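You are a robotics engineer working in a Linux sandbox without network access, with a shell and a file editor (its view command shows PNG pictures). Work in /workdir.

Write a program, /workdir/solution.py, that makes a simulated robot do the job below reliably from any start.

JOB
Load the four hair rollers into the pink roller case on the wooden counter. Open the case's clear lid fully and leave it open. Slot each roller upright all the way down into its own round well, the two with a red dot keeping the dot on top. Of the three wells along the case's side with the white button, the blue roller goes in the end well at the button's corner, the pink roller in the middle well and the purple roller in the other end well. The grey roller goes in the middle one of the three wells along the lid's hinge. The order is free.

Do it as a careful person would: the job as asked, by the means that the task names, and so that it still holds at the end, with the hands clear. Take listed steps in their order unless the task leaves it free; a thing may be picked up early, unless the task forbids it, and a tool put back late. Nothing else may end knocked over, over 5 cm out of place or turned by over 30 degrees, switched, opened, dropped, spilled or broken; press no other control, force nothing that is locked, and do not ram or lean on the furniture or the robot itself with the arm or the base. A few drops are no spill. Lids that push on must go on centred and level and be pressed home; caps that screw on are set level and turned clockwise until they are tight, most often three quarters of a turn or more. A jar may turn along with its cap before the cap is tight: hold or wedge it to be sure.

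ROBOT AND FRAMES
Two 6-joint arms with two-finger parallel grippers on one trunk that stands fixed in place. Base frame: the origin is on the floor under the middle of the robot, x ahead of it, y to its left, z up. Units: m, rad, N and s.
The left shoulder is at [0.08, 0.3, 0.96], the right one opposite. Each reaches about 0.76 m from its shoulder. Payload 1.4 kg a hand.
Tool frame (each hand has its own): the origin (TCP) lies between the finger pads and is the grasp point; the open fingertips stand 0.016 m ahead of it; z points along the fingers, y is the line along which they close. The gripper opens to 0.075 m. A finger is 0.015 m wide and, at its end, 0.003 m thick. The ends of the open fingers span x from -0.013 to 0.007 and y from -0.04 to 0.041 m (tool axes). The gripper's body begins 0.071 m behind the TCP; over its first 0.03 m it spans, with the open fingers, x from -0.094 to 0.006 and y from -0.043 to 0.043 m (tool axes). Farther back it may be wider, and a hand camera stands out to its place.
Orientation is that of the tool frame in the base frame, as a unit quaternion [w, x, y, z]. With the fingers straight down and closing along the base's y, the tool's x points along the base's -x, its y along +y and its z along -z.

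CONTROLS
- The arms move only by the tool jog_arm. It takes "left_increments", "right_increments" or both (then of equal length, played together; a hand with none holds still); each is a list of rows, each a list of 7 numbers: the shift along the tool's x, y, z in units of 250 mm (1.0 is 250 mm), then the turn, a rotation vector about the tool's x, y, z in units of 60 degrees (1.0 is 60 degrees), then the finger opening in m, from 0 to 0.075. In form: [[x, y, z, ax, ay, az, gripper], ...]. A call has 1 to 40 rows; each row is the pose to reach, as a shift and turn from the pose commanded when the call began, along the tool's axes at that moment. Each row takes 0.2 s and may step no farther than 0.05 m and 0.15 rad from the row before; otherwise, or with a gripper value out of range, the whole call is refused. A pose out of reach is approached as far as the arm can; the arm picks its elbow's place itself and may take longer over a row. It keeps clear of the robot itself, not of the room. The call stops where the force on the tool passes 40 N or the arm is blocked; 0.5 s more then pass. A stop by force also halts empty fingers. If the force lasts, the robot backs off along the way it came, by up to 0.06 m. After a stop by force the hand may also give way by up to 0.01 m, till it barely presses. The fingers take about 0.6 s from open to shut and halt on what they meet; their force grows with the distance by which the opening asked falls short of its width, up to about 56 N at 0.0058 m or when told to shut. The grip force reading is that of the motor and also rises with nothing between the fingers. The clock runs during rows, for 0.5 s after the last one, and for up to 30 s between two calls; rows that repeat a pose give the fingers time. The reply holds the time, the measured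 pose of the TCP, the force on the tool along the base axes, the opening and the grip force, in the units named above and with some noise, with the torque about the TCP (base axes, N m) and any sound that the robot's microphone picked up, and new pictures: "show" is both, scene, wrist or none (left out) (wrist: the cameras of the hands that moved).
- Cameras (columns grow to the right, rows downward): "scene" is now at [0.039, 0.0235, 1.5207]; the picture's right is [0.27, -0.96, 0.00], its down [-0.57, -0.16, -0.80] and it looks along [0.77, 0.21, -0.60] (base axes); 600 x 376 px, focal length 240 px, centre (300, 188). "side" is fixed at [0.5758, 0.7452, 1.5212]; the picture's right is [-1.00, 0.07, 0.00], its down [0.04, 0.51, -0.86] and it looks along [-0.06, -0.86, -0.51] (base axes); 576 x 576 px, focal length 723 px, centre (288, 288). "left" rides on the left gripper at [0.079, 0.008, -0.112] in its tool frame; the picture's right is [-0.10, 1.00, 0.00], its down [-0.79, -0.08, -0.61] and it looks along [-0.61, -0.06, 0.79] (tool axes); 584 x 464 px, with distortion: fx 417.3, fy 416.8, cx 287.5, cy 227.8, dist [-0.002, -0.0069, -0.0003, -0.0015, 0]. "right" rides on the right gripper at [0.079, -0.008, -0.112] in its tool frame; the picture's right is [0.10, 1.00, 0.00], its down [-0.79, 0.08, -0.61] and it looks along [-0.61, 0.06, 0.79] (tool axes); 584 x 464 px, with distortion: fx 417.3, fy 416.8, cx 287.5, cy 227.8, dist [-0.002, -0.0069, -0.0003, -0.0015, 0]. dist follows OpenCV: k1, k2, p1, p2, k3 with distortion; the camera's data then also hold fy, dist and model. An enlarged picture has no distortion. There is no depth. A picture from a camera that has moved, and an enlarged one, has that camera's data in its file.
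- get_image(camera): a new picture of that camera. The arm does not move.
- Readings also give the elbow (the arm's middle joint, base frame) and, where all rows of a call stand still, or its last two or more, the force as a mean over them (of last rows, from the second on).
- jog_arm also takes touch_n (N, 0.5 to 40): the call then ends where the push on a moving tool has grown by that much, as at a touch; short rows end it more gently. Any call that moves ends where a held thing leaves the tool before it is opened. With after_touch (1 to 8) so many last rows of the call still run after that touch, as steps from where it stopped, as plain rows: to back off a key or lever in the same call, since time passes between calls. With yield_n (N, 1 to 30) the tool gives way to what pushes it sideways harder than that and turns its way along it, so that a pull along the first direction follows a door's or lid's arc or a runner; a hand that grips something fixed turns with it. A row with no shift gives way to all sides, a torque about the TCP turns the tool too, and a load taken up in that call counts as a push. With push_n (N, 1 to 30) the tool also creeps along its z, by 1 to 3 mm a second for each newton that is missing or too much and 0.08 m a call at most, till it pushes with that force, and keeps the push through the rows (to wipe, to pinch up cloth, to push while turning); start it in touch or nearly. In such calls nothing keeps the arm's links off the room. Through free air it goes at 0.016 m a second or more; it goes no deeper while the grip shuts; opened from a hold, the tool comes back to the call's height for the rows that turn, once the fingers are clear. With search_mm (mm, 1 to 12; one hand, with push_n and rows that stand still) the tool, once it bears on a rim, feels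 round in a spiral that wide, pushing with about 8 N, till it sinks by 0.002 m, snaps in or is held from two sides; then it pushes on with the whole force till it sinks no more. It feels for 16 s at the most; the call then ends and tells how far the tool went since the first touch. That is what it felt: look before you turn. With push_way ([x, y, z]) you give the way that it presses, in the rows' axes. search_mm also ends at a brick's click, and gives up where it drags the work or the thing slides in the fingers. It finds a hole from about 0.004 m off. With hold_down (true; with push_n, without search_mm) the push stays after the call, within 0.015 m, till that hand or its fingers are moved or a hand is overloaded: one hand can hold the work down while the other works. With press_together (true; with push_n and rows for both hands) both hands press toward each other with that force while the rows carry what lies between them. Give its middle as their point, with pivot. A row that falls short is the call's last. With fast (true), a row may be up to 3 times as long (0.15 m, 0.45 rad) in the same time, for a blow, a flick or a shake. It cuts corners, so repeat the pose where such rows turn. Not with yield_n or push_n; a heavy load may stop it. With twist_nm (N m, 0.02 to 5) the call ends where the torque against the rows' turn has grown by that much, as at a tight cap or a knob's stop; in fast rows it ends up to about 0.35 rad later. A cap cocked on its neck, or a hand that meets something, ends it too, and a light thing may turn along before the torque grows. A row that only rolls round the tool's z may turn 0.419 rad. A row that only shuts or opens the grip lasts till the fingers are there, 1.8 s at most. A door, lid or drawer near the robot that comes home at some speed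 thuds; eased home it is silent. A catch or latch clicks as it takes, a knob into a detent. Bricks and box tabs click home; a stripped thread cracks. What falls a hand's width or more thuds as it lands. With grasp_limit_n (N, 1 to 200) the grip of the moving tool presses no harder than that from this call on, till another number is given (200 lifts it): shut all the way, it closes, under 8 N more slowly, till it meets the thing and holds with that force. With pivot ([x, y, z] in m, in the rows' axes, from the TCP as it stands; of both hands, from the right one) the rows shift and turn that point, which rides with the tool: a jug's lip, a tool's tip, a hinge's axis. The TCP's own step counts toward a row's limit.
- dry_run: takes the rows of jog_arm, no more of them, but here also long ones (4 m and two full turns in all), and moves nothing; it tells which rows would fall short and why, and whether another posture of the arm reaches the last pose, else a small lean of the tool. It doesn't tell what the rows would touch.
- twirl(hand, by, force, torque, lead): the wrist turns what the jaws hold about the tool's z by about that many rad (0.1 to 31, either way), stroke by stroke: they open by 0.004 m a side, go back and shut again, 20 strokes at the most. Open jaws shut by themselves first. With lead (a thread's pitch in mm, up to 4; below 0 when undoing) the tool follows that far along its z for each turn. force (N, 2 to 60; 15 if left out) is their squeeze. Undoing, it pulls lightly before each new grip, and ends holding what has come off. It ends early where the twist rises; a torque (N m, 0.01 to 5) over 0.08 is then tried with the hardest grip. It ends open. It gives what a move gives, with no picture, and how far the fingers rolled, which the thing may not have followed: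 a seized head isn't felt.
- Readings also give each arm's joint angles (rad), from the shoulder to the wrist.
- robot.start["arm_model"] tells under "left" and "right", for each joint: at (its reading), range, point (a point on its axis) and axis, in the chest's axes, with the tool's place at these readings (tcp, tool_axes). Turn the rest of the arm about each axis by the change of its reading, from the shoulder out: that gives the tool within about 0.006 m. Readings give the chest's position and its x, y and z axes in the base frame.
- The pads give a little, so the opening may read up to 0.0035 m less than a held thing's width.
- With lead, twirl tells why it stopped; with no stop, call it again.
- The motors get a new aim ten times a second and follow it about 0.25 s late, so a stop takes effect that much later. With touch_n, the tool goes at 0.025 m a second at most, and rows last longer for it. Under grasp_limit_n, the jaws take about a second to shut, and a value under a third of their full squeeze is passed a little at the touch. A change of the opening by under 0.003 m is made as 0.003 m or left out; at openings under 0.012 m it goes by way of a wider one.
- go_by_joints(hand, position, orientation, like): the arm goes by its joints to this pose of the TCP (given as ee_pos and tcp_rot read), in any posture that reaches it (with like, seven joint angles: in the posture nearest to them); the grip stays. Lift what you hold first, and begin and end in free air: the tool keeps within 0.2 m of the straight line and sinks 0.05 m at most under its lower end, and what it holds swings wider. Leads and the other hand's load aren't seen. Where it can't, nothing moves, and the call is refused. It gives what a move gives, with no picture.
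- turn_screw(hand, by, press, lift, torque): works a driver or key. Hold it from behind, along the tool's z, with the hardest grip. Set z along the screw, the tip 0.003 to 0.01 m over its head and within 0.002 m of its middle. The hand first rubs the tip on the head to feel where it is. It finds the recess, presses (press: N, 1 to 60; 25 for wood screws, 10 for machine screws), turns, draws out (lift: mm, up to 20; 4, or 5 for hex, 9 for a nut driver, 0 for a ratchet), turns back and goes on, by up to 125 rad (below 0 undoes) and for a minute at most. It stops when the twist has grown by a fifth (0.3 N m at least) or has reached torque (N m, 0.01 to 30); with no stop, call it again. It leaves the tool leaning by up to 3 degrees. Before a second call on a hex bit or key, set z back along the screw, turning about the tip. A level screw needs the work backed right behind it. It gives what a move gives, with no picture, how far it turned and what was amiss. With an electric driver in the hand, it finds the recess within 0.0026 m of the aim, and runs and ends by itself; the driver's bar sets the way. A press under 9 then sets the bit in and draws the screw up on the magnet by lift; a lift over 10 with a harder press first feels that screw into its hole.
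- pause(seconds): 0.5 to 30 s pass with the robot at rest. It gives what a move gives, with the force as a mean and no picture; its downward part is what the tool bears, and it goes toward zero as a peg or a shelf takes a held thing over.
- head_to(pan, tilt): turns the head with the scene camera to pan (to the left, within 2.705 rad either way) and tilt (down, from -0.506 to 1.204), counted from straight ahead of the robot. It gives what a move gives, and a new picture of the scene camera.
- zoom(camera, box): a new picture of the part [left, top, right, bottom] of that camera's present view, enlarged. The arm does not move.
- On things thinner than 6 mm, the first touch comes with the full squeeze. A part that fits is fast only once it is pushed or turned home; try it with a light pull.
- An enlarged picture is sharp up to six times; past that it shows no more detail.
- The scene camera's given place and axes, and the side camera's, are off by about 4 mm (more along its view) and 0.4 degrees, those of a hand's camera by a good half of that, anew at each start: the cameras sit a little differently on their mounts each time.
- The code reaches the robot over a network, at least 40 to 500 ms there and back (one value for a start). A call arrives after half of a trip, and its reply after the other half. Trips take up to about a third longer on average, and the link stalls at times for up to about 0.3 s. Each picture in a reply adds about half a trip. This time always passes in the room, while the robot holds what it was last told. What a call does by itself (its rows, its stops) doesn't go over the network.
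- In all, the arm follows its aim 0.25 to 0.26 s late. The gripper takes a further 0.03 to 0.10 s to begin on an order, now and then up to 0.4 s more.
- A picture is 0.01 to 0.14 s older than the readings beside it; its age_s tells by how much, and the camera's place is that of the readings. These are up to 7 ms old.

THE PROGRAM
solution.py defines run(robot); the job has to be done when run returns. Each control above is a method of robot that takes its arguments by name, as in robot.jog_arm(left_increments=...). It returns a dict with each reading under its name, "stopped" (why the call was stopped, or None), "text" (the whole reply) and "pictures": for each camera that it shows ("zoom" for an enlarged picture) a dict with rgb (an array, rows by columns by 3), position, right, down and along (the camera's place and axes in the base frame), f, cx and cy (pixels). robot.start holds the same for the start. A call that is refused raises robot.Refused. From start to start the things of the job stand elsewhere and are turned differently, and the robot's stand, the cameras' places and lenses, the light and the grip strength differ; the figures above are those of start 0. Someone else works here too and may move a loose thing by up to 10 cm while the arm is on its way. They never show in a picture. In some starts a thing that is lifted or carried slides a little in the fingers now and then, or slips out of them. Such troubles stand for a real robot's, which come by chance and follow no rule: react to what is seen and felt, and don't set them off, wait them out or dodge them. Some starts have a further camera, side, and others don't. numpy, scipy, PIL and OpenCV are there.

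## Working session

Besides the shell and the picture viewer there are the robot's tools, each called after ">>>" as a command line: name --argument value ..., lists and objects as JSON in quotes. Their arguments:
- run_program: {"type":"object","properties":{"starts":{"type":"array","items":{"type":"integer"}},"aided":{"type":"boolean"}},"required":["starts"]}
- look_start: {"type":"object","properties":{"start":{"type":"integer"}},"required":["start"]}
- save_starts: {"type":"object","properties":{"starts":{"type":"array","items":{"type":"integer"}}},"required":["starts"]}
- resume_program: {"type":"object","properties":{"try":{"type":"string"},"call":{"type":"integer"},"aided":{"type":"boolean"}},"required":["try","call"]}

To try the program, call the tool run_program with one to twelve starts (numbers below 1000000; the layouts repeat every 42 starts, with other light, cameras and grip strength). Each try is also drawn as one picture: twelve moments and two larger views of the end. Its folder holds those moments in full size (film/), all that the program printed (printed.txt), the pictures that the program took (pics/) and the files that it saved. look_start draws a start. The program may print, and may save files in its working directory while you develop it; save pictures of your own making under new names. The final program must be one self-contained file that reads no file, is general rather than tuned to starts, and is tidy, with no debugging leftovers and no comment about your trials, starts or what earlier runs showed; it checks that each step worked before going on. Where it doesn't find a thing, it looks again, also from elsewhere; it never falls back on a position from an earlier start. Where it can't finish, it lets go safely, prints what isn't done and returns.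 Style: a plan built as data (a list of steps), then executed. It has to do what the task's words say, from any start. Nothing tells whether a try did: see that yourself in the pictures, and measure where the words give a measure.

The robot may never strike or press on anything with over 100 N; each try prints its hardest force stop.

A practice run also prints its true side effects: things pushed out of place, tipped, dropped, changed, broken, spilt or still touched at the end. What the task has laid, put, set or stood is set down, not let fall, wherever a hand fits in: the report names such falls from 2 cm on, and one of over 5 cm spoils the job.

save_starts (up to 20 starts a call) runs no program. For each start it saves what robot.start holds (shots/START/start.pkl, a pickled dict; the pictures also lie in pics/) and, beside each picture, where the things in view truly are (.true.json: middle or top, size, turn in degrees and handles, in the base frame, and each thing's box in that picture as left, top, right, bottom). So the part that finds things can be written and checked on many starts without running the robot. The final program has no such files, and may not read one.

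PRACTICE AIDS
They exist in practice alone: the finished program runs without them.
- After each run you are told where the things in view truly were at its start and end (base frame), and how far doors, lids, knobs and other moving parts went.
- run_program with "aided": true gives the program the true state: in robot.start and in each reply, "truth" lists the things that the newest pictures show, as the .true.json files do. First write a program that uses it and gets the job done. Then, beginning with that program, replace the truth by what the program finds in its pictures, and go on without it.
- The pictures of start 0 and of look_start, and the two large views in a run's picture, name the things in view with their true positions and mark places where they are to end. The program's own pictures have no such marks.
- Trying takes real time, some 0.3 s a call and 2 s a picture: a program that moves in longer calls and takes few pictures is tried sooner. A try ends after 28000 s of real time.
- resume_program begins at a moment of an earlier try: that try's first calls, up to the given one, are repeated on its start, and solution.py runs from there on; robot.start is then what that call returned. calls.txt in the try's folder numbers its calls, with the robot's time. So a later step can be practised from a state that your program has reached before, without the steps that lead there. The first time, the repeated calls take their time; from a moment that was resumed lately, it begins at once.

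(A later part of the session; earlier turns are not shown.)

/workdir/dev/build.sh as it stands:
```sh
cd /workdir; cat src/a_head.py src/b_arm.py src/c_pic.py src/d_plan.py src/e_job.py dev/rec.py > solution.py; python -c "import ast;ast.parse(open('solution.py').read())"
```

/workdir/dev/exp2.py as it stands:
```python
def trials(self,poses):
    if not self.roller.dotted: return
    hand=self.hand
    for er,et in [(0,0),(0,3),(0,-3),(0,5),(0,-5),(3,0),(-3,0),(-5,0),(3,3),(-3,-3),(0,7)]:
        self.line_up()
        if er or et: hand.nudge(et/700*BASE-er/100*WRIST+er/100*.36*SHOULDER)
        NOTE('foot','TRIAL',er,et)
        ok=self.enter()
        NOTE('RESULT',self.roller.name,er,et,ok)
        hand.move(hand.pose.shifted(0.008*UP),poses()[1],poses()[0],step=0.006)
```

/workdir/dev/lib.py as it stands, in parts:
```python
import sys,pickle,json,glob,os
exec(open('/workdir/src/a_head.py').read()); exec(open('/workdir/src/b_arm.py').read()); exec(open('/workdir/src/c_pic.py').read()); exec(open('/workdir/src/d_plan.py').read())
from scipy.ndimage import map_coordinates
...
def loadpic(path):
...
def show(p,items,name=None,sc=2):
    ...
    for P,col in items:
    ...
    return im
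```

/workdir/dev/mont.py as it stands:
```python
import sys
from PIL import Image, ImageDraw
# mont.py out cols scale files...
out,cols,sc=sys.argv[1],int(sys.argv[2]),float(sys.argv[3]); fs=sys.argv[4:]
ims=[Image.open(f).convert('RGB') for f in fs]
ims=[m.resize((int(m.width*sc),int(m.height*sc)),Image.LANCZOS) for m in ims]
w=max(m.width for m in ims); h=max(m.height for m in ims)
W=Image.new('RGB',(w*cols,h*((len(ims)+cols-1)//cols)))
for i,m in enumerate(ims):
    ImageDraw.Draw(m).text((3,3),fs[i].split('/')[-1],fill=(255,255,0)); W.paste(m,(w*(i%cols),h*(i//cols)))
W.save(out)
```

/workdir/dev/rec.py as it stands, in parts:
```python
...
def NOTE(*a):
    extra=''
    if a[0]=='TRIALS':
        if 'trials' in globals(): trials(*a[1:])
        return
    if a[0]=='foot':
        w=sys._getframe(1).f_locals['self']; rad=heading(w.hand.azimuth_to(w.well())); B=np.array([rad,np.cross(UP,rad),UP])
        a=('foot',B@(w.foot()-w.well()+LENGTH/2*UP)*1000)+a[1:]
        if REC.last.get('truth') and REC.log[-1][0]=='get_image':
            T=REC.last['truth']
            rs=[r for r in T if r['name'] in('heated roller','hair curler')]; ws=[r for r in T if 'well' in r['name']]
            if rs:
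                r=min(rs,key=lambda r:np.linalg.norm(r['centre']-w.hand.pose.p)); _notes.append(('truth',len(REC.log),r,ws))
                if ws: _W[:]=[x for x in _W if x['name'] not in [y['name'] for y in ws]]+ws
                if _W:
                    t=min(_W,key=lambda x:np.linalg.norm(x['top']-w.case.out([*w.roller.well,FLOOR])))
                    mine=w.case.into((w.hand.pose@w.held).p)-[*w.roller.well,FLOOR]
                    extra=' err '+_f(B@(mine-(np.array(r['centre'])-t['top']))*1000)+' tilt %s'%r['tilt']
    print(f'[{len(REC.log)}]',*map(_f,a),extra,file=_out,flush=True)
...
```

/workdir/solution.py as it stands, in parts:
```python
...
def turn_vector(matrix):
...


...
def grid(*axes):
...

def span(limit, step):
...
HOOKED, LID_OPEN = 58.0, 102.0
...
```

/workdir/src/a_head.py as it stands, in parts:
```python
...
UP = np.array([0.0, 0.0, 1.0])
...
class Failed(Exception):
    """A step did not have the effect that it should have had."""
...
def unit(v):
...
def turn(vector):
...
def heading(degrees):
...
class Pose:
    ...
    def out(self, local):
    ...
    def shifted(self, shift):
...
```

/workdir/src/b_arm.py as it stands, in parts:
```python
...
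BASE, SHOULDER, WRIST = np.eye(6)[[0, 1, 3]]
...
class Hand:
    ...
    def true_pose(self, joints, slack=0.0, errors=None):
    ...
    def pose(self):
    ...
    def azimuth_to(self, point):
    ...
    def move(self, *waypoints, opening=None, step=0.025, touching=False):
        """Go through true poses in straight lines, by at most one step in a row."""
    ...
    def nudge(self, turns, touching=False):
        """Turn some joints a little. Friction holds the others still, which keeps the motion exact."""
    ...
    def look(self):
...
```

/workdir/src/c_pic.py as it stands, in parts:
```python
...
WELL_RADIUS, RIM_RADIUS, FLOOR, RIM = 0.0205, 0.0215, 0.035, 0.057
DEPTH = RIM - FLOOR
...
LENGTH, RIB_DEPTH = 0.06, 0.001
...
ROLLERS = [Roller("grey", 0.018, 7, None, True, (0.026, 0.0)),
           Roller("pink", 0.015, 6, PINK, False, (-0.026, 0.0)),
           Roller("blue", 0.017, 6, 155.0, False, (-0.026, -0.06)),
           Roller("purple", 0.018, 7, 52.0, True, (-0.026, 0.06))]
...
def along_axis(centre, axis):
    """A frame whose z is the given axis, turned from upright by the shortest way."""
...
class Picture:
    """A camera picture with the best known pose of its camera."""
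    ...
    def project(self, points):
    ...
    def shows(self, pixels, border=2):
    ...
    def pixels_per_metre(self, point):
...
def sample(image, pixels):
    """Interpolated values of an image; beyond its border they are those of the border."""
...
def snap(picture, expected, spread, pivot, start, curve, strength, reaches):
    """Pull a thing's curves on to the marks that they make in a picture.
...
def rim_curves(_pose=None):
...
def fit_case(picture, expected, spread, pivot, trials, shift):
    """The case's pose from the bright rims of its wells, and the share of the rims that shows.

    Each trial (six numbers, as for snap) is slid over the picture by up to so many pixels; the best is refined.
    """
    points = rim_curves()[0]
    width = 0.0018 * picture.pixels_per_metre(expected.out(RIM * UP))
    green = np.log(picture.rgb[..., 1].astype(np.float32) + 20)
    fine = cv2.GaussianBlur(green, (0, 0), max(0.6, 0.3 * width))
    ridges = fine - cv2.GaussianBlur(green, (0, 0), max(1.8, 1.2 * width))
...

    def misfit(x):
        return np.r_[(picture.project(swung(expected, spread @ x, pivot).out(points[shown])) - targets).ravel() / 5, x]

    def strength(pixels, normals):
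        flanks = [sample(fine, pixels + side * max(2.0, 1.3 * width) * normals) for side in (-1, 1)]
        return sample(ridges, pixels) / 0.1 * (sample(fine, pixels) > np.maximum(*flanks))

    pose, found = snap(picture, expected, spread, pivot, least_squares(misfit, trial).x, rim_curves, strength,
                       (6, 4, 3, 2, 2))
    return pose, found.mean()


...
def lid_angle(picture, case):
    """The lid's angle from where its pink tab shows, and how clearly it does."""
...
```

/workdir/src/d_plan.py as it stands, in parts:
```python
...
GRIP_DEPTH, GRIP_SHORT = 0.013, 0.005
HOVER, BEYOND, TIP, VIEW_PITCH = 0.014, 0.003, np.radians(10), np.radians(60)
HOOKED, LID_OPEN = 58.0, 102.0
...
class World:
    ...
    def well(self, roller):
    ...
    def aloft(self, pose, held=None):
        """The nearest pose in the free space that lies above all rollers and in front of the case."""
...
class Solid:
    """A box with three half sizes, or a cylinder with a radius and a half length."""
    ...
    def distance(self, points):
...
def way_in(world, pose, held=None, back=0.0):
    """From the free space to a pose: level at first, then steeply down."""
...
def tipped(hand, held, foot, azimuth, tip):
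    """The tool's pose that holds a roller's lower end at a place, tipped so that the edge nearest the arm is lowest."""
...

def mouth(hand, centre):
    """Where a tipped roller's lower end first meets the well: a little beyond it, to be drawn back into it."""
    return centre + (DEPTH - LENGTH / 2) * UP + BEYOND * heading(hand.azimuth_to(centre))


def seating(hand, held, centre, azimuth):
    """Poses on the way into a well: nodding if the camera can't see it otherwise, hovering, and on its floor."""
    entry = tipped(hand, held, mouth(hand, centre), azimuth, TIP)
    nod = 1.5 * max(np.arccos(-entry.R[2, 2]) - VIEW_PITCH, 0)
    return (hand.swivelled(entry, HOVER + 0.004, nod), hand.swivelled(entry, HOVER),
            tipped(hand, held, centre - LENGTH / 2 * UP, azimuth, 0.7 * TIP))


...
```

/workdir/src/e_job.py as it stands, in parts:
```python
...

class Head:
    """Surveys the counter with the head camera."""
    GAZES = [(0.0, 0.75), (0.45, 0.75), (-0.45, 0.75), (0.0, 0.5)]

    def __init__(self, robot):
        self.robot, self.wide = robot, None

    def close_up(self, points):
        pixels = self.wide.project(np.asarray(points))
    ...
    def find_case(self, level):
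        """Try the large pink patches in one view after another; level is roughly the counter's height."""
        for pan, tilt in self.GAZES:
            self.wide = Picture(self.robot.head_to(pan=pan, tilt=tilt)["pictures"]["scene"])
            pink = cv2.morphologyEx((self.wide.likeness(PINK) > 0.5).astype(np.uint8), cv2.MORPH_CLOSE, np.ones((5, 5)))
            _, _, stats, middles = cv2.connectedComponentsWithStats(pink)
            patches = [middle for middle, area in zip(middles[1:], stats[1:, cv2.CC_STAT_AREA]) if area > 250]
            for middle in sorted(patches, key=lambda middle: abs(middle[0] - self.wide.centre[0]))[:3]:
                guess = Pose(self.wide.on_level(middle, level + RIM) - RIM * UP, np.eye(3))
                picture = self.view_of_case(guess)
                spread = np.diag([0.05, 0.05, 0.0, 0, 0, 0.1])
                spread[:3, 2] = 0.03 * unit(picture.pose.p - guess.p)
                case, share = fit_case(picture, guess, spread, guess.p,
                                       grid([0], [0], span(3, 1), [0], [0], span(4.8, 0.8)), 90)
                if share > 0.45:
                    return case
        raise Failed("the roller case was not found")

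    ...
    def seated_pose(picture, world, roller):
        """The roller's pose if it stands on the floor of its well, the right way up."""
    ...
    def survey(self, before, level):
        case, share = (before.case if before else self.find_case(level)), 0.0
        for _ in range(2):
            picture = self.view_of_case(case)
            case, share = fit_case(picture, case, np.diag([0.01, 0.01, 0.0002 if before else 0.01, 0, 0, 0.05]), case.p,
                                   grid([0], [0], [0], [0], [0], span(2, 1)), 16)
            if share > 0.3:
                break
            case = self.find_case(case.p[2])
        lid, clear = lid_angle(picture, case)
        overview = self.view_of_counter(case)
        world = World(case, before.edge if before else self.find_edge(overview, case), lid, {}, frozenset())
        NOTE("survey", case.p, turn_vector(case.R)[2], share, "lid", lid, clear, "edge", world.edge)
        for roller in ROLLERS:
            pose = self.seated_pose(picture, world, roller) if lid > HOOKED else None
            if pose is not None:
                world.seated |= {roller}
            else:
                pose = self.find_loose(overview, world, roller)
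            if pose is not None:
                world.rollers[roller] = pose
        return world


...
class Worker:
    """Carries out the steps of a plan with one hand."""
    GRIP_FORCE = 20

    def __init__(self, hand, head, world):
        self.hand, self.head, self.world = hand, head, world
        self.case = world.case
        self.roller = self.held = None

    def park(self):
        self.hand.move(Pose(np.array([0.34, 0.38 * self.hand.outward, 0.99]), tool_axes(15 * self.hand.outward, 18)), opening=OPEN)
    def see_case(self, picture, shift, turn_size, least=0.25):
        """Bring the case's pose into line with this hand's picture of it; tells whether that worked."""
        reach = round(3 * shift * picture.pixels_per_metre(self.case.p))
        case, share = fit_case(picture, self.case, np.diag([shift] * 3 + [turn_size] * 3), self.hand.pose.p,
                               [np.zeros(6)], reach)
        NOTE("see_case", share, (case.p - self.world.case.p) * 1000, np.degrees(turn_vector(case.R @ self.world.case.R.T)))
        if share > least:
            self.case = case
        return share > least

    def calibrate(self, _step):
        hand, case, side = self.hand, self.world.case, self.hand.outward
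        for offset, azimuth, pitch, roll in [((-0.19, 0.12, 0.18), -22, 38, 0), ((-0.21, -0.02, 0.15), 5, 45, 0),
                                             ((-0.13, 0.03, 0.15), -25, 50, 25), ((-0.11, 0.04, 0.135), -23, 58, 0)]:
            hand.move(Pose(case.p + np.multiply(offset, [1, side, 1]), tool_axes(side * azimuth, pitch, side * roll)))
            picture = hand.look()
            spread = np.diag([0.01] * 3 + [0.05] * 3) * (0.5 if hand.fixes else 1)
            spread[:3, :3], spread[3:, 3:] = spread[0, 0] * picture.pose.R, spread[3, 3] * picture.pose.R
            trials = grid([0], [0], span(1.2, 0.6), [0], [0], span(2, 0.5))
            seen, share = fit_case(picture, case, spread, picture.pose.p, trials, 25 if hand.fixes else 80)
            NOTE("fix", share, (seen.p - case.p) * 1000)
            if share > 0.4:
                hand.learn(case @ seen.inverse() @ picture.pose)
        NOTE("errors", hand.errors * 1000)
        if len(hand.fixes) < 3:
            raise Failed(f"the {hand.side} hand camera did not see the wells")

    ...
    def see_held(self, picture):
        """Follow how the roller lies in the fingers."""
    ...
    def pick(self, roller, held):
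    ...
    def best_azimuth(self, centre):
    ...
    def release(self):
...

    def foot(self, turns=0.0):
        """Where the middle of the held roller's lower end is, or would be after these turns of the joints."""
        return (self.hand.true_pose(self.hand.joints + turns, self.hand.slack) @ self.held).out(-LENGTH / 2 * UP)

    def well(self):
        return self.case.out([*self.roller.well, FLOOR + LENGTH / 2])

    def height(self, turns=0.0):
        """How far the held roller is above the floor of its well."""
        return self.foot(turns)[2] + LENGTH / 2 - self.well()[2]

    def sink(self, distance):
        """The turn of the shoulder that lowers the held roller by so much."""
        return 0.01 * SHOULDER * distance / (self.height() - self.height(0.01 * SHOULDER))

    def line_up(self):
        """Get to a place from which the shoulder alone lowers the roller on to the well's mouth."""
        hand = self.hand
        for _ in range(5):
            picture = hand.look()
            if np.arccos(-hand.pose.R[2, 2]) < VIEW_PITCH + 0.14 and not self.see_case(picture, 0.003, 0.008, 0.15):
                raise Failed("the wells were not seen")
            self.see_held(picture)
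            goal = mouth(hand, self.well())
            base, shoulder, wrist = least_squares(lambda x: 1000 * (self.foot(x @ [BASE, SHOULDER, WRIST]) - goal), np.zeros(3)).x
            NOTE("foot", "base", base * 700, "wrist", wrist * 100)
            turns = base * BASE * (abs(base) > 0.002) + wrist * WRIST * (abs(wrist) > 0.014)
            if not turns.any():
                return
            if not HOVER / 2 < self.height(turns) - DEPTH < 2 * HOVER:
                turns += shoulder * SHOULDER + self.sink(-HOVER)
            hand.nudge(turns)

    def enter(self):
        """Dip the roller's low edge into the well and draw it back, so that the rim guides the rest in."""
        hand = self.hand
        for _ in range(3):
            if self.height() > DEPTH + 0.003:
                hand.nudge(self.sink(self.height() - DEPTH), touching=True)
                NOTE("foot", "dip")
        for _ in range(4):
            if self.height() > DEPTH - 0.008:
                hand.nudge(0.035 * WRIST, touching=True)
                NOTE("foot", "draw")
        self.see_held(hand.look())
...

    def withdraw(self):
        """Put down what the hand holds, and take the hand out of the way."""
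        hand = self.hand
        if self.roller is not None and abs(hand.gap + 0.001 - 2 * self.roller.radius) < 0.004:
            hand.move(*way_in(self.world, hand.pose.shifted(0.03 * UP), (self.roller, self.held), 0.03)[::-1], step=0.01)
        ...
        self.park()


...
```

```bash
cd /workdir && python - <<'E'
import re
s=open('src/e_job.py').read()
a=s.index('    def foot(self, turns=0.0):'); b=s.index('    def withdraw(self):')
new='''    def well(self):
        return self.case.out([*self.roller.well, FLOOR + LENGTH / 2])

    def offset(self, turns=0.0):
        """How far the held roller's lower end lies beyond the middle of its well, beside it, and above its floor."""
        outward = heading(self.hand.azimuth_to(self.well()))
        foot = (self.hand.true_pose(self.hand.joints + turns, self.hand.slack) @ self.held).out(-LENGTH / 2 * UP)
        return np.array([outward, np.cross(UP, outward), UP]) @ (foot - self.well() + LENGTH / 2 * UP)

    def turns_to(self, joint, axis, value):
        """The turn of one joint that brings one of the three offsets to a value."""
        return 0.01 * joint * (value - self.offset()[axis]) / (self.offset(0.01 * joint) - self.offset())[axis]

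    def line_up(self):
        """Get to a place from which the shoulder alone lowers the roller on to the well's mouth."""
        hand, joints = self.hand, [BASE, SHOULDER, WRIST]
        for _ in range(6):
            picture = hand.look()
            if np.arccos(-hand.pose.R[2, 2]) < VIEW_PITCH + 0.14:
                self.see_case(picture, 0.003, 0.008, 0.15)
            self.see_held(picture)
            base, shoulder, wrist = least_squares(lambda x: 1000 * (self.offset(x @ joints) - [BEYOND, 0, DEPTH]), np.zeros(3)).x
            NOTE("foot", "base", base * 700, "wrist", wrist * 170)
            turns = base * BASE * (abs(base) > 0.002) + wrist * WRIST * (abs(wrist) > 0.014)
            if not turns.any():
                return
            if not HOVER / 2 < self.offset(turns)[2] - DEPTH < 2 * HOVER:
                turns += shoulder * SHOULDER + self.turns_to(SHOULDER, 2, self.offset()[2] + HOVER)
            hand.nudge(turns)

    def enter(self, floor):
        """Dip the roller's low edge into the well, draw it back so that the rim guides the rest in, and lower it."""
        hand = self.hand
        for _ in range(3):
            if self.offset()[2] > DEPTH + 0.003:
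                hand.nudge(self.turns_to(SHOULDER, 2, DEPTH - 0.002), touching=True)
                NOTE("foot", "dip")
        for _ in range(3):
            if self.offset()[0] > 0.001 and self.offset()[2] > DEPTH - 0.005:
                hand.nudge(self.turns_to(WRIST, 0, -0.001), touching=True)
                NOTE("foot", "draw")
        hand.move(floor, step=0.004, touching=True)
        NOTE("foot", "floor")
        for _ in range(2):
            if 0.004 < self.offset()[2] < DEPTH - 0.003:
                hand.nudge(self.turns_to(SHOULDER, 2, -0.001), touching=True)
                NOTE("foot", "sink")
        self.see_held(hand.look())
        NOTE("foot", "entered", np.degrees(np.arccos((hand.pose @ self.held).R[2, 2])))
        return self.offset()[2] < 0.008 and (hand.pose @ self.held).R[2, 2] > np.cos(1.7 * TIP)

    def seat(self, step):
        hand, roller = self.hand, step.roller
        self.pick(roller, step.details[0])
        for attempt in range(4):
            azimuth = self.best_azimuth(self.world.well(roller))
            if azimuth is None:
                raise Failed(f"the {roller.name} roller can't reach its well as it lies in the fingers")

            def poses():
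                return seating(hand, self.held, self.well(), azimuth)

            if attempt == 0:
                hand.move(self.world.aloft(poses()[0], (roller, self.held)))
                picture = hand.look()
                self.see_case(picture, 0.004, 0.012)
                self.see_held(picture)
                NOTE("foot")
                hand.move(*way_in(self.world, poses()[0], (roller, self.held))[1:], step=0.012)
                NOTE("TRIALS", self, poses)
            else:
                hand.move(poses()[0], step=0.006)
            self.line_up()
            if self.enter(poses()[2]):
                return self.release()
            hand.move(hand.pose.shifted((DEPTH + HOVER - self.offset()[2]) * UP), step=0.005, touching=True)
        raise Failed(f"the {roller.name} roller did not go into its well")

'''
s=s[:a]+new+s[b:]
s=s.replace("GRIP_FORCE = 20","GRIP_FORCE = 40")
open('src/e_job.py','w').write(s)
s=open('src/d_plan.py').read()
s=s.replace("HOVER, BEYOND, TIP, VIEW_PITCH = 0.014, 0.003,","HOVER, BEYOND, TIP, VIEW_PITCH = 0.014, 0.0045,")
s=s.replace('''def mouth(hand, centre):
    """Where a tipped roller's lower end first meets the well: a little beyond it, to be drawn back into it."""
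    return centre + (DEPTH - LENGTH / 2) * UP + BEYOND * heading(hand.azimuth_to(centre))


''','')
s=s.replace('''    entry = tipped(hand, held, mouth(hand, centre), azimuth, TIP)
''','''    floor, outward = centre - LENGTH / 2 * UP, heading(hand.azimuth_to(centre))
    entry = tipped(hand, held, floor + DEPTH * UP + BEYOND * outward, azimuth, TIP)
''')
s=s.replace("            tipped(hand, held, centre - LENGTH / 2 * UP, azimuth, 0.7 * TIP))","            tipped(hand, held, floor + 0.001 * outward, azimuth, 0.7 * TIP))")
open('src/d_plan.py','w').write(s)
s=open('dev/rec.py').read()
s=s.replace("a=('foot',B@(w.foot()-w.well()+LENGTH/2*UP)*1000)+a[1:]","a=('foot',w.offset()*1000)+a[1:]")
open('dev/rec.py','w').write(s)
open('dev/exp2.py','w').write('''def trials(self,poses):
    if self.roller.name=='pink': return
    hand=self.hand
    for er,et in [(0,0),(0,3),(-2,0),(3,-3),(4,0)] if self.roller.dotted else [(4,3),(-2,0)]:
        self.line_up()
        if er or et: hand.nudge(et/700*BASE-er/170*WRIST+er/170*.36*SHOULDER)
        NOTE('foot','TRIAL',er,et)
        ok=self.enter(poses()[2])
        NOTE('RESULT',self.roller.name,er,et,ok)
        hand.move(hand.pose.shifted((DEPTH + HOVER - self.offset()[2]) * UP), step=0.005, touching=True)
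        hand.move(poses()[0],step=0.006)
''')
E
sed -n 1,5p /dev/null; python - <<'E'
exec(open('/workdir/dev/lib.py').read())
import glob
for r in sorted(glob.glob('/workdir/runs/01[34]*')):
    print(r,len(glob.glob(r+'/pics/*zoom.png')))
E
cat dev/t14.py; cat dev/t13.py
```

```text
/workdir/runs/013_start0 27
/workdir/runs/013_start1 39
/workdir/runs/013_start2 39
/workdir/runs/014_start2 23
exec(open('dev/t11.py').read().split("if __name__")[0])
c0=Pose(np.array([.7136,-.009,.8474]),turn([0,0,.0036])); ims=[]
for f,a in(('003_zoom',0),('037_zoom',72.8),('056_zoom',104.8)):
    p=Picture(loadpic(f'runs/007_start0/pics/{f}.png')); lid=lid_frame(c0,a)
    P=lid.out(np.array(TAB[0])+grid([-1,1],[-1,1],[-1,1])*TAB[1]); im=show(p,[(P,(0,255,0))],sc=5); u,v=(p.project(P).mean(0)*5).astype(int)
    ims.append(im[v-120:v+120,u-250:u+250])
cv2.imwrite('view/m1.png',np.hstack(ims))
exec(open('dev/lib.py').read())
import time
exec(open('dev/t10.py').read().split("if __name__")[0].split('\n',1)[1])
def spots_for(case,ro):
    g=grid(np.arange(.47,.9,.002),np.arange(-.5,.5,.002),[case.p[2]]); l=np.abs(case.into(g)[:,:2])-[.067,.105]
    return g[np.linalg.norm(np.maximum(l,0),axis=1)>ro.radius-.003]
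c0=Pose(np.array([.710,-.01,.85]),np.eye(3))
for f in('001_scene','002_zoom','003_zoom','029_scene','031_scene','037_zoom','056_zoom','091_zoom','187_zoom'):
    p=Picture(loadpic(f'runs/007_start0/pics/{f}.png'))
    if 'zoom' in f:
        case,q=fit_case(p,c0,np.diag([.02,.02,.01,0,0,.1]),c0.p,grid([0],[0],[0],[0],[0],[-1,0,1]),30); c1=case
    else: case,q=(c1 if f[:3]!='001' else c0),0
    print(f,case.p,turn_vector(case.R)[2].round(4),'%.2f'%q,lid_angle(p,case))
    if f=='002_zoom':
        for ro in ROLLERS:
            t0=time.time(); a=find_standing(p,ro,spots_for(case,ro)); t1=time.time(); b=find_lying(p,ro,spots_for(case,ro))
            print('  ',ro.name,a[0].p,a[0].R[2,2].round(),'%.2f'%a[1],b[0].p,'%.2f'%b[1],'%.1f %.1f'%(t1-t0,time.time()-t1))
bad=0
for n in range(32):
    f=f'shots/{n}/pics/000_scene.png'
    p=Picture(loadpic(f)); t=json.load(open(f.replace('.png','.true.json')))['things']; o=named(t)
    y0=[r for r in t if 'roller set lid' in r['name']][0]['pivot'][1]; case=Pose(np.array([.71,y0,.85]),np.eye(3)); s=str(n)
    for ro in ROLLERS:
        a=find_standing(p,ro,spots_for(case,ro))
        s+=f" | {ro.name[:2]} "+('none' if a[0] is None else '%.2f %s %d'%(a[1],'up' if a[0].R[2,2]>0 else 'DOWN',np.linalg.norm(a[0].p-o[ro.name]['centre'])*1000 if ro.name in o else -1))
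    print(s)
```

```bash
cd /workdir && cat >> dev/lib.py <<'E'

def zooms(run):
    """(call, file, truth, kind) of the head zooms of a run"""
    start,log,notes=pickle.load(open(run+'/log.pkl','rb'))
    files=sorted(glob.glob(run+'/pics/*_zoom.png'))
    calls=[(i+1,k,o) for i,(n,k,o) in enumerate(log) if n=='zoom']
    assert len(calls)==len(files)
    return [(c,f,o.get('truth'),k['box']) for (c,k,o),f in zip(calls,files)]
E
cat > dev/t21.py <<'E'
exec(open('dev/lib.py').read())
import re
def hidden_rims(picture,case,roller,pose):
    points,tangents=rim_curves(); P=case.out(points)
    eye=picture.pose.p
    ray=P[:,None]+unit(eye-P)[:,None]*np.arange(0.002,0.09,0.002)[:,None]
    hid=Solid(pose,np.array([roller.radius,LENGTH/2])).distance(ray).min(1)<-0.003
    width = 0.0018 * picture.pixels_per_metre(case.p)
    green = np.log(picture.rgb[..., 1].astype(np.float32) + 20)
    fine = cv2.GaussianBlur(green, (0, 0), max(0.6, 0.3 * width))
    px=picture.project(P); n=unit((picture.project(case.out(points+1e-4*tangents))-px)[:,::-1]*[1,-1])
    v=np.max([sample(fine,px+o*n)-np.maximum(sample(fine,px+(o+1.3*width)*n),sample(fine,px+(o-1.3*width)*n)) for o in(-.7,0,.7)],0)
    return (v[hid]>.08).mean(),hid.sum(),(v[~hid]>.08).mean()
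for run in sys.argv[1:]:
    txt=open(run+'/out.txt').read(); Z={c:(f,t) for c,f,t,b in zooms(run)}
    for m in re.finditer(r'\[(\d+)\] survey \[(.*?)\] (\S+) \S+ lid (\S+)',txt):
        c=int(m[1]); 
        if float(m[4])<58: continue
        f,t=Z[c-1]; p=Picture(loadpic(f)); case=Pose(np.array(m[2].split(),float),turn([0,0,float(m[3])]))
        case,_=fit_case(p,case,np.diag([.003,.003,.0002,0,0,.01]),case.p,[np.zeros(6)],4)
        s=f'{run[-10:]} {c}'
        for ro in ROLLERS:
            w=case.out([*ro.well,FLOOR+.03]); tr=any(np.linalg.norm(np.array(r['centre'])-w)<.012 for r in t if r['name'] in('heated roller','hair curler'))
            s+=f" | {ro.name[:2]} {'IN ' if tr else '-- '}"+'%.2f %d %.2f'%hidden_rims(p,case,ro,along_axis(w,UP))
        print(s)
E
python dev/t21.py runs/013_start0 runs/013_start1 runs/014_start2
```

```text
013_start0 50 | gr -- 1.00 12 0.99 | pi -- 1.00 19 0.99 | bl -- 1.00 24 0.98 | pu -- 1.00 25 0.98
013_start0 60 | gr -- 1.00 12 0.96 | pi -- 1.00 19 0.96 | bl -- 1.00 24 0.96 | pu -- 1.00 25 0.96
013_start0 127 | gr -- 1.00 12 0.96 | pi -- 1.00 19 0.96 | bl -- 1.00 24 0.96 | pu -- 1.00 25 0.96
013_start0 154 | gr IN 0.00 12 0.93 | pi -- 1.00 19 0.88 | bl -- 1.00 24 0.88 | pu -- 1.00 25 0.88
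013_start0 167 | gr IN 0.00 12 0.92 | pi -- 1.00 19 0.88 | bl -- 1.00 24 0.88 | pu -- 1.00 25 0.87
013_start0 226 | gr IN 0.00 12 0.80 | pi -- 1.00 19 0.75 | bl IN 0.04 24 0.83 | pu -- 1.00 25 0.75
013_start0 253 | gr IN 0.00 12 0.72 | pi IN 0.37 19 0.72 | bl IN 0.00 24 0.76 | pu -- 1.00 25 0.67
013_start1 70 | gr -- 1.00 12 0.97 | pi -- 1.00 19 0.97 | bl -- 1.00 24 0.97 | pu -- 1.00 25 0.97
013_start1 80 | gr -- 1.00 12 0.97 | pi -- 1.00 19 0.97 | bl -- 1.00 24 0.97 | pu -- 1.00 25 0.97
013_start1 110 | gr -- 1.00 12 0.85 | pi -- 1.00 19 0.84 | bl IN 0.04 24 0.93 | pu -- 1.00 26 0.84
013_start1 177 | gr -- 1.00 12 0.83 | pi -- 1.00 19 0.82 | bl IN 0.08 24 0.90 | pu -- 1.00 25 0.82
013_start1 251 | gr -- 1.00 12 0.84 | pi -- 1.00 19 0.84 | bl IN 0.00 24 0.92 | pu -- 1.00 25 0.83
013_start1 319 | gr -- 1.00 12 0.84 | pi -- 1.00 19 0.83 | bl IN 0.08 24 0.91 | pu -- 1.00 25 0.83
013_start1 344 | gr -- 1.00 12 0.83 | pi -- 1.00 19 0.82 | bl IN 0.04 24 0.91 | pu -- 1.00 25 0.82
013_start1 373 | gr IN 0.00 12 0.80 | pi -- 1.00 19 0.75 | bl IN 0.00 24 0.84 | pu -- 1.00 26 0.75
013_start1 411 | gr IN 0.00 12 0.72 | pi IN 0.21 19 0.72 | bl IN 0.08 24 0.74 | pu -- 1.00 25 0.66
013_start1 458 | gr IN 0.00 12 0.59 | pi IN 0.21 19 0.59 | bl IN 0.08 24 0.61 | pu IN 0.00 25 0.62
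014_start2 50 | gr -- 1.00 12 0.97 | pi -- 1.00 18 0.97 | bl -- 1.00 24 0.97 | pu -- 1.00 25 0.97
014_start2 60 | gr -- 1.00 12 0.97 | pi -- 1.00 18 0.97 | bl -- 1.00 24 0.97 | pu -- 1.00 25 0.97
014_start2 89 | gr -- 1.00 12 0.79 | pi -- 1.00 18 0.78 | bl -- 0.17 24 0.85 | pu -- 1.00 25 0.78
014_start2 245 | gr -- 1.00 12 0.65 | pi -- 1.00 19 0.64 | bl -- 0.17 23 0.71 | pu IN 0.00 24 0.73
014_start2 331 | gr -- 1.00 12 0.65 | pi -- 1.00 20 0.64 | bl -- 0.13 23 0.71 | pu IN 0.00 25 0.73
```

```bash
cd /workdir && python - <<'E'
s=open('src/c_pic.py').read()
s=s.replace('''    """The case's pose from the bright rims of its wells, and the share of the rims that shows.''','''    """The case's pose from the bright rims of its wells, and which points of the rims show.''')
s=s.replace('''    pose, found = snap(picture, expected, spread, pivot, least_squares(misfit, trial).x, rim_curves, strength,
                       (6, 4, 3, 2, 2))
    return pose, found.mean()
''','''    return snap(picture, expected, spread, pivot, least_squares(misfit, trial).x, rim_curves, strength, (6, 4, 3, 2, 2))
''')
open('src/c_pic.py','w').write(s)
s=open('dev/t21.py').read()
s=s.replace("case,_=fit_case","case,found=fit_case").replace("(v[hid]>.08).mean(),hid.sum(),(v[~hid]>.08).mean()","(v[hid]>.08).mean(),hid.sum(),found[hid].mean()")
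open('dev/t21.py','w').write(s)
E
python dev/t21.py runs/013_start0 runs/013_start1 runs/013_start2 | grep IN | awk 'NR%2==0'
```

```text
013_start0 167 | gr IN 0.00 12 0.08 | pi -- 1.00 19 1.00 | bl -- 1.00 24 1.00 | pu -- 1.00 25 1.00
013_start0 253 | gr IN 0.00 12 0.00 | pi IN 0.37 19 0.16 | bl IN 0.00 24 0.12 | pu -- 1.00 25 1.00
013_start1 177 | gr -- 1.00 12 1.00 | pi -- 1.00 19 1.00 | bl IN 0.08 24 0.08 | pu -- 1.00 25 1.00
013_start1 319 | gr -- 1.00 12 1.00 | pi -- 1.00 19 1.00 | bl IN 0.08 24 0.08 | pu -- 1.00 25 1.00
013_start1 373 | gr IN 0.00 12 0.00 | pi -- 1.00 19 1.00 | bl IN 0.00 24 0.08 | pu -- 1.00 26 1.00
013_start1 458 | gr IN 0.00 12 0.00 | pi IN 0.21 19 0.26 | bl IN 0.08 24 0.08 | pu IN 0.00 25 0.12
013_start2 169 | gr -- 1.00 12 1.00 | pi -- 1.00 18 1.00 | bl IN 0.04 23 0.13 | pu -- 1.00 25 1.00
013_start2 229 | gr IN 0.00 12 0.08 | pi -- 1.00 18 1.00 | bl IN 0.04 23 0.17 | pu -- 1.00 25 1.00
013_start2 340 | gr IN 0.00 12 0.08 | pi IN 0.11 18 0.17 | bl IN 0.04 23 0.09 | pu -- 1.00 25 1.00
013_start2 482 | gr IN 0.00 12 0.00 | pi IN 0.06 18 0.17 | bl IN 0.04 23 0.13 | pu -- 1.00 25 1.00
```

```bash
cd /workdir && python - <<'E'
s=open('src/e_job.py').read()
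s=s.replace('''                case, share = fit_case(picture, guess, spread, guess.p,
                                       grid([0], [0], span(3, 1), [0], [0], span(4.8, 0.8)), 90)
                if share > 0.45:''','''                case, rims = fit_case(picture, guess, spread, guess.p,
                                      grid([0], [0], span(3, 1), [0], [0], span(4.8, 0.8)), 90)
                if rims.mean() > 0.45:''')
s=s.replace('''        case, share = (before.case if before else self.find_case(level)), 0.0
''','''        case = before.case if before else self.find_case(level)
''')
s=s.replace("            case, share = fit_case(picture, case, np.diag([0.01, 0.01, 0.0002","            case, rims = fit_case(picture, case, np.diag([0.01, 0.01, 0.0002")
s=s.replace('''            if share > 0.3:
                break''','''            if rims.mean() > 0.3:
                break''')
s=s.replace('turn_vector(case.R)[2], share, "lid"','turn_vector(case.R)[2], rims.mean(), "lid"')
s=s.replace("self.seated_pose(picture, world, roller) if lid > HOOKED else None","self.seated_pose(picture, world, roller) if rims[hidden_rims(picture, world, roller)].mean() < 0.6 else None")
s=s.replace('''        case, share = fit_case(picture, self.case, np.diag([shift] * 3 + [turn_size] * 3), self.hand.pose.p,
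                               [np.zeros(6)], reach)
''','''        case, rims = fit_case(picture, self.case, np.diag([shift] * 3 + [turn_size] * 3), self.hand.pose.p,
                              [np.zeros(6)], reach)
        share = rims.mean()
''')
s=s.replace('''            seen, share = fit_case(picture, case, spread, picture.pose.p, trials, 25 if hand.fixes else 80)
''','''            seen, rims = fit_case(picture, case, spread, picture.pose.p, trials, 25 if hand.fixes else 80)
            share = rims.mean()
''')
s=s.replace('''class Head:''','''def hidden_rims(picture, world, roller):
    """Which points of the rims the roller hides when it stands in its well."""
    points = world.case.out(rim_curves()[0])[:, None]
    sights = points + unit(picture.pose.p - points) * np.arange(0.002, 0.09, 0.002)[:, None]
    return Solid(along_axis(world.well(roller), UP), np.array([roller.radius, LENGTH / 2])).distance(sights).min(1) < -0.003


class Head:''')
open('src/e_job.py','w').write(s)
E
sh dev/build.sh && cat dev/exp2.py >> solution.py; grep -n "share" src/e_job.py | cut -c1-120
```

```text
61:        pose, share = fit_roller(picture, roller, well, np.diag([0.004, 0.004, 0.0005, 0.01, 0.01, 0]),
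66:        NOTE("seated?", roller.name, share, score, marks, red, pose.p - well.p)
67:        return pose if inside and share > 0.45 and score > 0.3 and marks > 0.3 and (red > 0.45 or not roller.dotted) 
126:        share = rims.mean()
127:        NOTE("see_case", share, (case.p - self.world.case.p) * 1000, np.degrees(turn_vector(case.R @ self.world.case
128:        if share > least:
130:        return share > least
142:            share = rims.mean()
143:            NOTE("fix", share, (seen.p - case.p) * 1000)
144:            if share > 0.4:
202:        pose, share = fit_roller(picture, roller, expected, spread, grid(steps, steps, steps[::2], [0], [0], [0]))
203:        NOTE("see_loose", roller.name, share, (pose.p - expected.p) * 1000)
204:        if share < 0.45:
218:        pose, share = fit_roller(picture, roller, expected, spread, (), above)
219:        if share < 0.7:
221:            pose, share = fit_roller(picture, roller, expected, spread, trials, above)
222:        NOTE("see_held", share, tool.into(pose.p) * 1000, np.degrees(np.arccos(-(tool.R.T @ pose.R)[2, 2])))
223:        if share > 0.4:
```

>>> run_program --starts '[3]' --aided true

```text
start 3: the program ran to its end; ended at 536 s after 220 calls; force stops 0; side effects: none; picture: runs/015_start3/film.png
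truly, at the start (base frame, m): heated roller set lid middle [0.689, -0.01, 0.938], turned to -0.0 degrees (shut 0.0, open 105.0); heated roller middle [0.52, 0.013, 0.88], turned 168.0 degrees; back middle roller well top [0.736, -0.01, 0.885], turned -90.0 degrees; heated roller middle [0.575, 0.15, 0.88], turned 70.0 degrees; front left roller well top [0.684, 0.05, 0.885], turned -90.0 degrees; hair curler middle [0.576, -0.049, 0.88], turned 133.0 degrees; front middle roller well top [0.684, -0.01, 0.885], turned -90.0 degrees; hair curler middle [0.529, -0.183, 0.88], turned 24.0 degrees; front right roller well top [0.684, -0.07, 0.885], turned -90.0 degrees; morning pill organiser Sunday lid middle [0.525, 0.347, 0.872], turned to -0.0 degrees (shut 0.0, open 115.0); morning pill organiser Saturday lid middle [0.524, 0.378, 0.872], turned to -0.0 degrees (shut 0.0, open 115.0); morning pill organiser Friday lid middle [0.523, 0.409, 0.872], turned to -0.0 degrees (shut 0.0, open 115.0); morning pill organiser Thursday lid middle [0.522, 0.44, 0.872], turned to -0.0 degrees (shut 0.0, open 115.0); morning pill organiser middle [0.525, 0.44, 0.86], turned -88.0 degrees; morning pill organiser Wednesday lid middle [0.521, 0.471, 0.872], turned to -0.0 degrees (shut 0.0, open 115.0); morning pill organiser Tuesday lid middle [0.52, 0.502, 0.872], turned to -0.0 degrees (shut 0.0, open 115.0)
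truly, at the end (base frame, m): heated roller set lid middle [0.74, -0.01, 1.04], turned to 82.8 degrees (shut 0.0, open 105.0); heated roller middle [0.52, 0.013, 0.88], turned 168.0 degrees; back middle roller well top [0.736, -0.01, 0.885], turned -90.0 degrees; heated roller middle [0.575, 0.15, 0.88], turned 70.0 degrees; front left roller well top [0.684, 0.05, 0.885], turned -90.0 degrees; hair curler middle [0.576, -0.049, 0.88], turned 133.0 degrees; front middle roller well top [0.684, -0.01, 0.885], turned -90.0 degrees; hair curler middle [0.529, -0.183, 0.88], turned 24.0 degrees; front right roller well top [0.684, -0.07, 0.885], turned -90.0 degrees; morning pill organiser Saturday lid middle [0.524, 0.378, 0.872], turned to -0.0 degrees (shut 0.0, open 115.0); morning pill organiser Sunday lid middle [0.525, 0.347, 0.872], turned to -0.0 degrees (shut 0.0, open 115.0); morning pill organiser Friday lid middle [0.523, 0.409, 0.872], turned to -0.0 degrees (shut 0.0, open 115.0); morning pill organiser Thursday lid middle [0.522, 0.44, 0.872], turned to -0.0 degrees (shut 0.0, open 115.0); morning pill organiser middle [0.525, 0.44, 0.86], turned -88.0 degrees; saline cap middle [0.61, 0.44, 0.972], turned -90.0 degrees; saline bottle middle [0.61, 0.44, 0.909], turned -90.0 degrees
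truly, parts that move: heated roller set lid turns from 0 (shut) to 105 (open) degrees: -0 at the start, -0 to 82.8 on the way, 82.8 at the end; morning pill organiser Sunday lid turns from 0 (shut) to 115 (open) degrees: -0 at the start, -0 to -0 on the way, -0 at the end; morning pill organiser Saturday lid turns from 0 (shut) to 115 (open) degrees: -0 at the start, -0 to -0 on the way, -0 at the end; morning pill organiser Friday lid turns from 0 (shut) to 115 (open) degrees: -0 at the start, -0 to -0 on the way, -0 at the end; morning pill organiser Thursday lid turns from 0 (shut) to 115 (open) degrees: -0 at the start, -0 to -0 on the way, -0 at the end; morning pill organiser Wednesday lid turns from 0 (shut) to 115 (open) degrees: -0 at the start, -0 to -0 on the way, -0 at the end; morning pill organiser Tuesday lid turns from 0 (shut) to 115 (open) degrees: -0 at the start, -0 to -0 on the way, -0 at the end; heated roller set power button slides from 0 (shut) to 3 (open) mm: -0 at the start, -0 to -0 on the way, -0 at the end
lid 27.5 seated []
```

```bash
cd /workdir && grep -v "standing\|seated?" runs/015_start3/out.txt | cut -c1-140 | sed -n 1,60p; ls runs/015_start3/pics/*zoom.png | head -14 | tr '\n' ' '
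```

```text
[6] survey [0.715 0.001 0.851] -0.008 0.972 lid 0.000 0.740 edge 0.485 
[6] PLAN ((calibrate left None) (calibrate right None)) 
[6] STEP calibrate left None  
[8] fix 0.868 [3.5 -15.6 11.2] 
[10] fix 0.882 [-1.2 1.1 2.2] 
[12] fix 0.649 [1.2 -0.3 1.6] 
[14] fix 0.816 [1.6 0.8 2.7] 
[14] errors [5.5 -4.4 14.8 26.0 -1.1 -33.6 14.0 12.7 -0.8 10.2 -8.5 1.2 0.4 -1.7 2.2 -1.4 0.3] 
[18] survey [0.715 0.001 0.851] -0.008 0.976 lid 0.000 0.740 edge 0.485 
[18] STEP calibrate right None  
[20] fix 0.840 [-8.8 -23.6 -27.7] 
[22] fix 0.858 [0.2 1.7 4.5] 
[24] fix 0.698 [0.2 2.9 -0.3] 
[26] fix 0.847 [1.3 -0.9 1.2] 
[26] errors [-1.8 2.7 -0.8 -73.7 -20.2 61.6 -16.9 4.6 0.6 -15.0 -10.2 2.4 1.3 -0.8 -0.8 -0.9 0.1] 
[30] survey [0.715 0.001 0.851] -0.008 0.976 lid 0.000 0.737 edge 0.485 
[30] PLAN ((hook_lid left None) (push_lid left None) (seat left grey) (seat right blue) (seat left pink) (seat left purple)) 
[30] STEP hook_lid left None (-12 58 -90) 
[34] see_case 0.764 [-1.3 -1.5 -0.1] [-0.080 -0.239 0.155] 
[37] swing 6.0 3.5 [-0.0 -0.7 4.9 -5.3 -7.0 1.5] 
[38] swing 9.5 5.5 [1.0 -1.8 12.1 -14.5 -21.5 1.7] 
[39] swing 11.5 8.0 [2.4 -2.5 19.2 -25.0 -37.8 1.7] 
[40] swing 14.0 11.0 [4.2 -3.5 24.9 -35.6 -56.5 2.2] 
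[41] swing 17.0 14.5 [6.2 -4.4 29.2 -46.8 -71.8 4.9] 
[42] swing 20.5 17.5 [8.1 -4.9 34.8 -60.1 -86.8 3.0] 
[43] swing 29.5 32.5 [6.3 -2.9 29.7 -51.0 -75.7 4.6] 
[44] swing 44.5 49.5 [3.8 -0.3 21.3 -32.6 -54.3 5.8] 
[45] swing 61.5 64.5 [3.2 2.7 15.6 -23.8 -44.5 11.8] 
[46] swing 76 77.5 [3.1 5.0 10.9 -12.6 -33.7 18.5] 
[50] survey [0.715 0.001 0.851] -0.007 0.990 lid 27.5 0.543 edge 0.485 
[50] PLAN ((hook_lid left None) (push_lid left None) (seat left grey) (seat right blue) (seat left pink) (seat left purple)) 
[50] STEP hook_lid left None (-12 58 -90) 
[54] see_case 0.608 [1.0 1.3 -0.9] [-0.001 -0.130 0.451] 
[57] swing 39.5 32.5 [1.9 -2.1 11.4 -21.5 -32.2 -2.1] 
[58] swing 44.5 43.5 [1.3 -1.3 13.3 -21.5 -33.1 -1.6] 
[59] swing 55.5 59.5 [0.3 -0.3 5.5 -7.9 -14.1 -2.3] 
[60] swing 71.5 72.5 [0.1 -0.2 3.2 -5.2 -8.1 0.1] 
[61] swing 76 75.5 [1.0 0.5 3.2 -8.8 -11.2 1.5] 
[65] survey [0.715 0.001 0.851] -0.007 0.969 lid 27.5 0.545 edge 0.485 
[65] PLAN ((hook_lid left None) (push_lid left None) (seat left grey) (seat right blue) (seat left pink) (seat left purple)) 
[65] STEP hook_lid left None (-12 58 -90) 
[69] see_case 0.632 [1.179 0.997 -0.667] [0.042 -0.258 0.354] 
[72] swing 39.5 39.0 [-0.4 -0.8 0.8 -4.6 -2.2 -2.2] 
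[73] swing 51.0 50.5 [0.5 0.7 1.8 -4.1 -5.7 1.7] 
[74] swing 62.5 63.5 [-0.1 0.8 0.3 -2.1 -4.7 2.1] 
[75] swing 75.5 75.5 [0.2 0.9 0.1 -2.5 -3.4 1.5] 
[79] survey [0.715 0.001 0.851] -0.007 0.976 lid 27.5 0.543 edge 0.485 
[79] PLAN ((hook_lid left None) (push_lid left None) (seat left grey) (seat right blue) (seat left pink) (seat left purple)) 
[79] STEP hook_lid left None (-12 58 -90) 
[83] see_case 0.635 [1.4 1.3 -1.1] [0.066 -0.215 0.300] 
[87] swing 39.5 39.0 [-0.4 -1.0 1.3 -0.3 -3.5 -3.7] 
[88] swing 51.0 50.0 [0.2 -0.3 2.4 -0.7 -5.0 0.1] 
[89] swing 62.0 63.0 [-0.3 -0.1 1.1 1.4 -3.6 -1.4] 
[90] swing 75.0 75.0 [0.1 0.4 0.1 1.1 -1.3 -0.3] 
[94] survey [0.715 0.001 0.851] -0.007 0.972 lid 27.5 0.541 edge 0.485 
[94] PLAN ((hook_lid left None) (push_lid left None) (seat left grey) (seat right blue) (seat left pink) (seat left purple)) 
[94] STEP hook_lid left None (-12 58 -90) 
[98] see_case 0.653 [1.4 1.2 -1.3] [0.026 -0.203 0.366] 
[101] swing 39.5 39.5 [-0.6 -0.5 0.2 -0.3 -2.4 -3.2] 
[102] swing 51.5 51.5 [-0.6 -0.1 -0.2 0.1 -2.3 -0.3] 
runs/015_start3/pics/004_zoom.png runs/015_start3/pics/005_zoom.png runs/015_start3/pics/006_zoom.png runs/015_start3/pics/020_zoom.png runs/015_start3/pics/021_zoom.png runs/015_start3/pics/035_zoom.png runs/015_start3/pics/036_zoom.png runs/015_start3/pics/039_zoom.png runs/015_start3/pics/062_zoom.png runs/015_start3/pics/063_zoom.png runs/015_start3/pics/066_zoom.png runs/015_start3/pics/081_zoom.png runs/015_start3/pics/082_zoom.png runs/015_start3/pics/085_zoom.png 
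```

```bash
cd /workdir && python dev/mont.py view/m.png 2 1.3 runs/015_start3/pics/005_zoom.png runs/015_start3/pics/062_zoom.png; cat > dev/t22.py <<'E'
exec(open('dev/lib.py').read())
import re
for run in sys.argv[1:]:
    txt=open(run+'/out.txt').read(); Z={c:(f,t) for c,f,t,b in zooms(run)}; last=None
    for m in re.finditer(r'\[(\d+)\] survey \[(.*?)\] (\S+) \S+ lid (\S+)',txt):
        c=int(m[1]); f,t=Z[c-1]; tr=[r for r in t if 'set lid' in r['name']][0]
        p=Picture(loadpic(f)); case=Pose(np.array(m[2].split(),float),turn([0,0,float(m[3])]))
        case,_=fit_case(p,case,np.diag([.003,.003,.0002,0,0,.01]),case.p,[np.zeros(6)],4)
        key=str(tr)
        if key!=last: print(run,c,{k:v for k,v in tr.items() if k in('now','angle','turned','at','value')} or tr,lid_angle(p,case))
        last=key
E
python dev/t22.py runs/015_start3 | head -3
```

```text
runs/015_start3 6 {'now': -0.0} (0.0, np.float64(0.7399601638317108))
runs/015_start3 50 {'now': 73.0} (27.5, np.float64(0.5427320301532745))
runs/015_start3 65 {'now': 82.5} (27.5, np.float64(0.5453962236642838))
```

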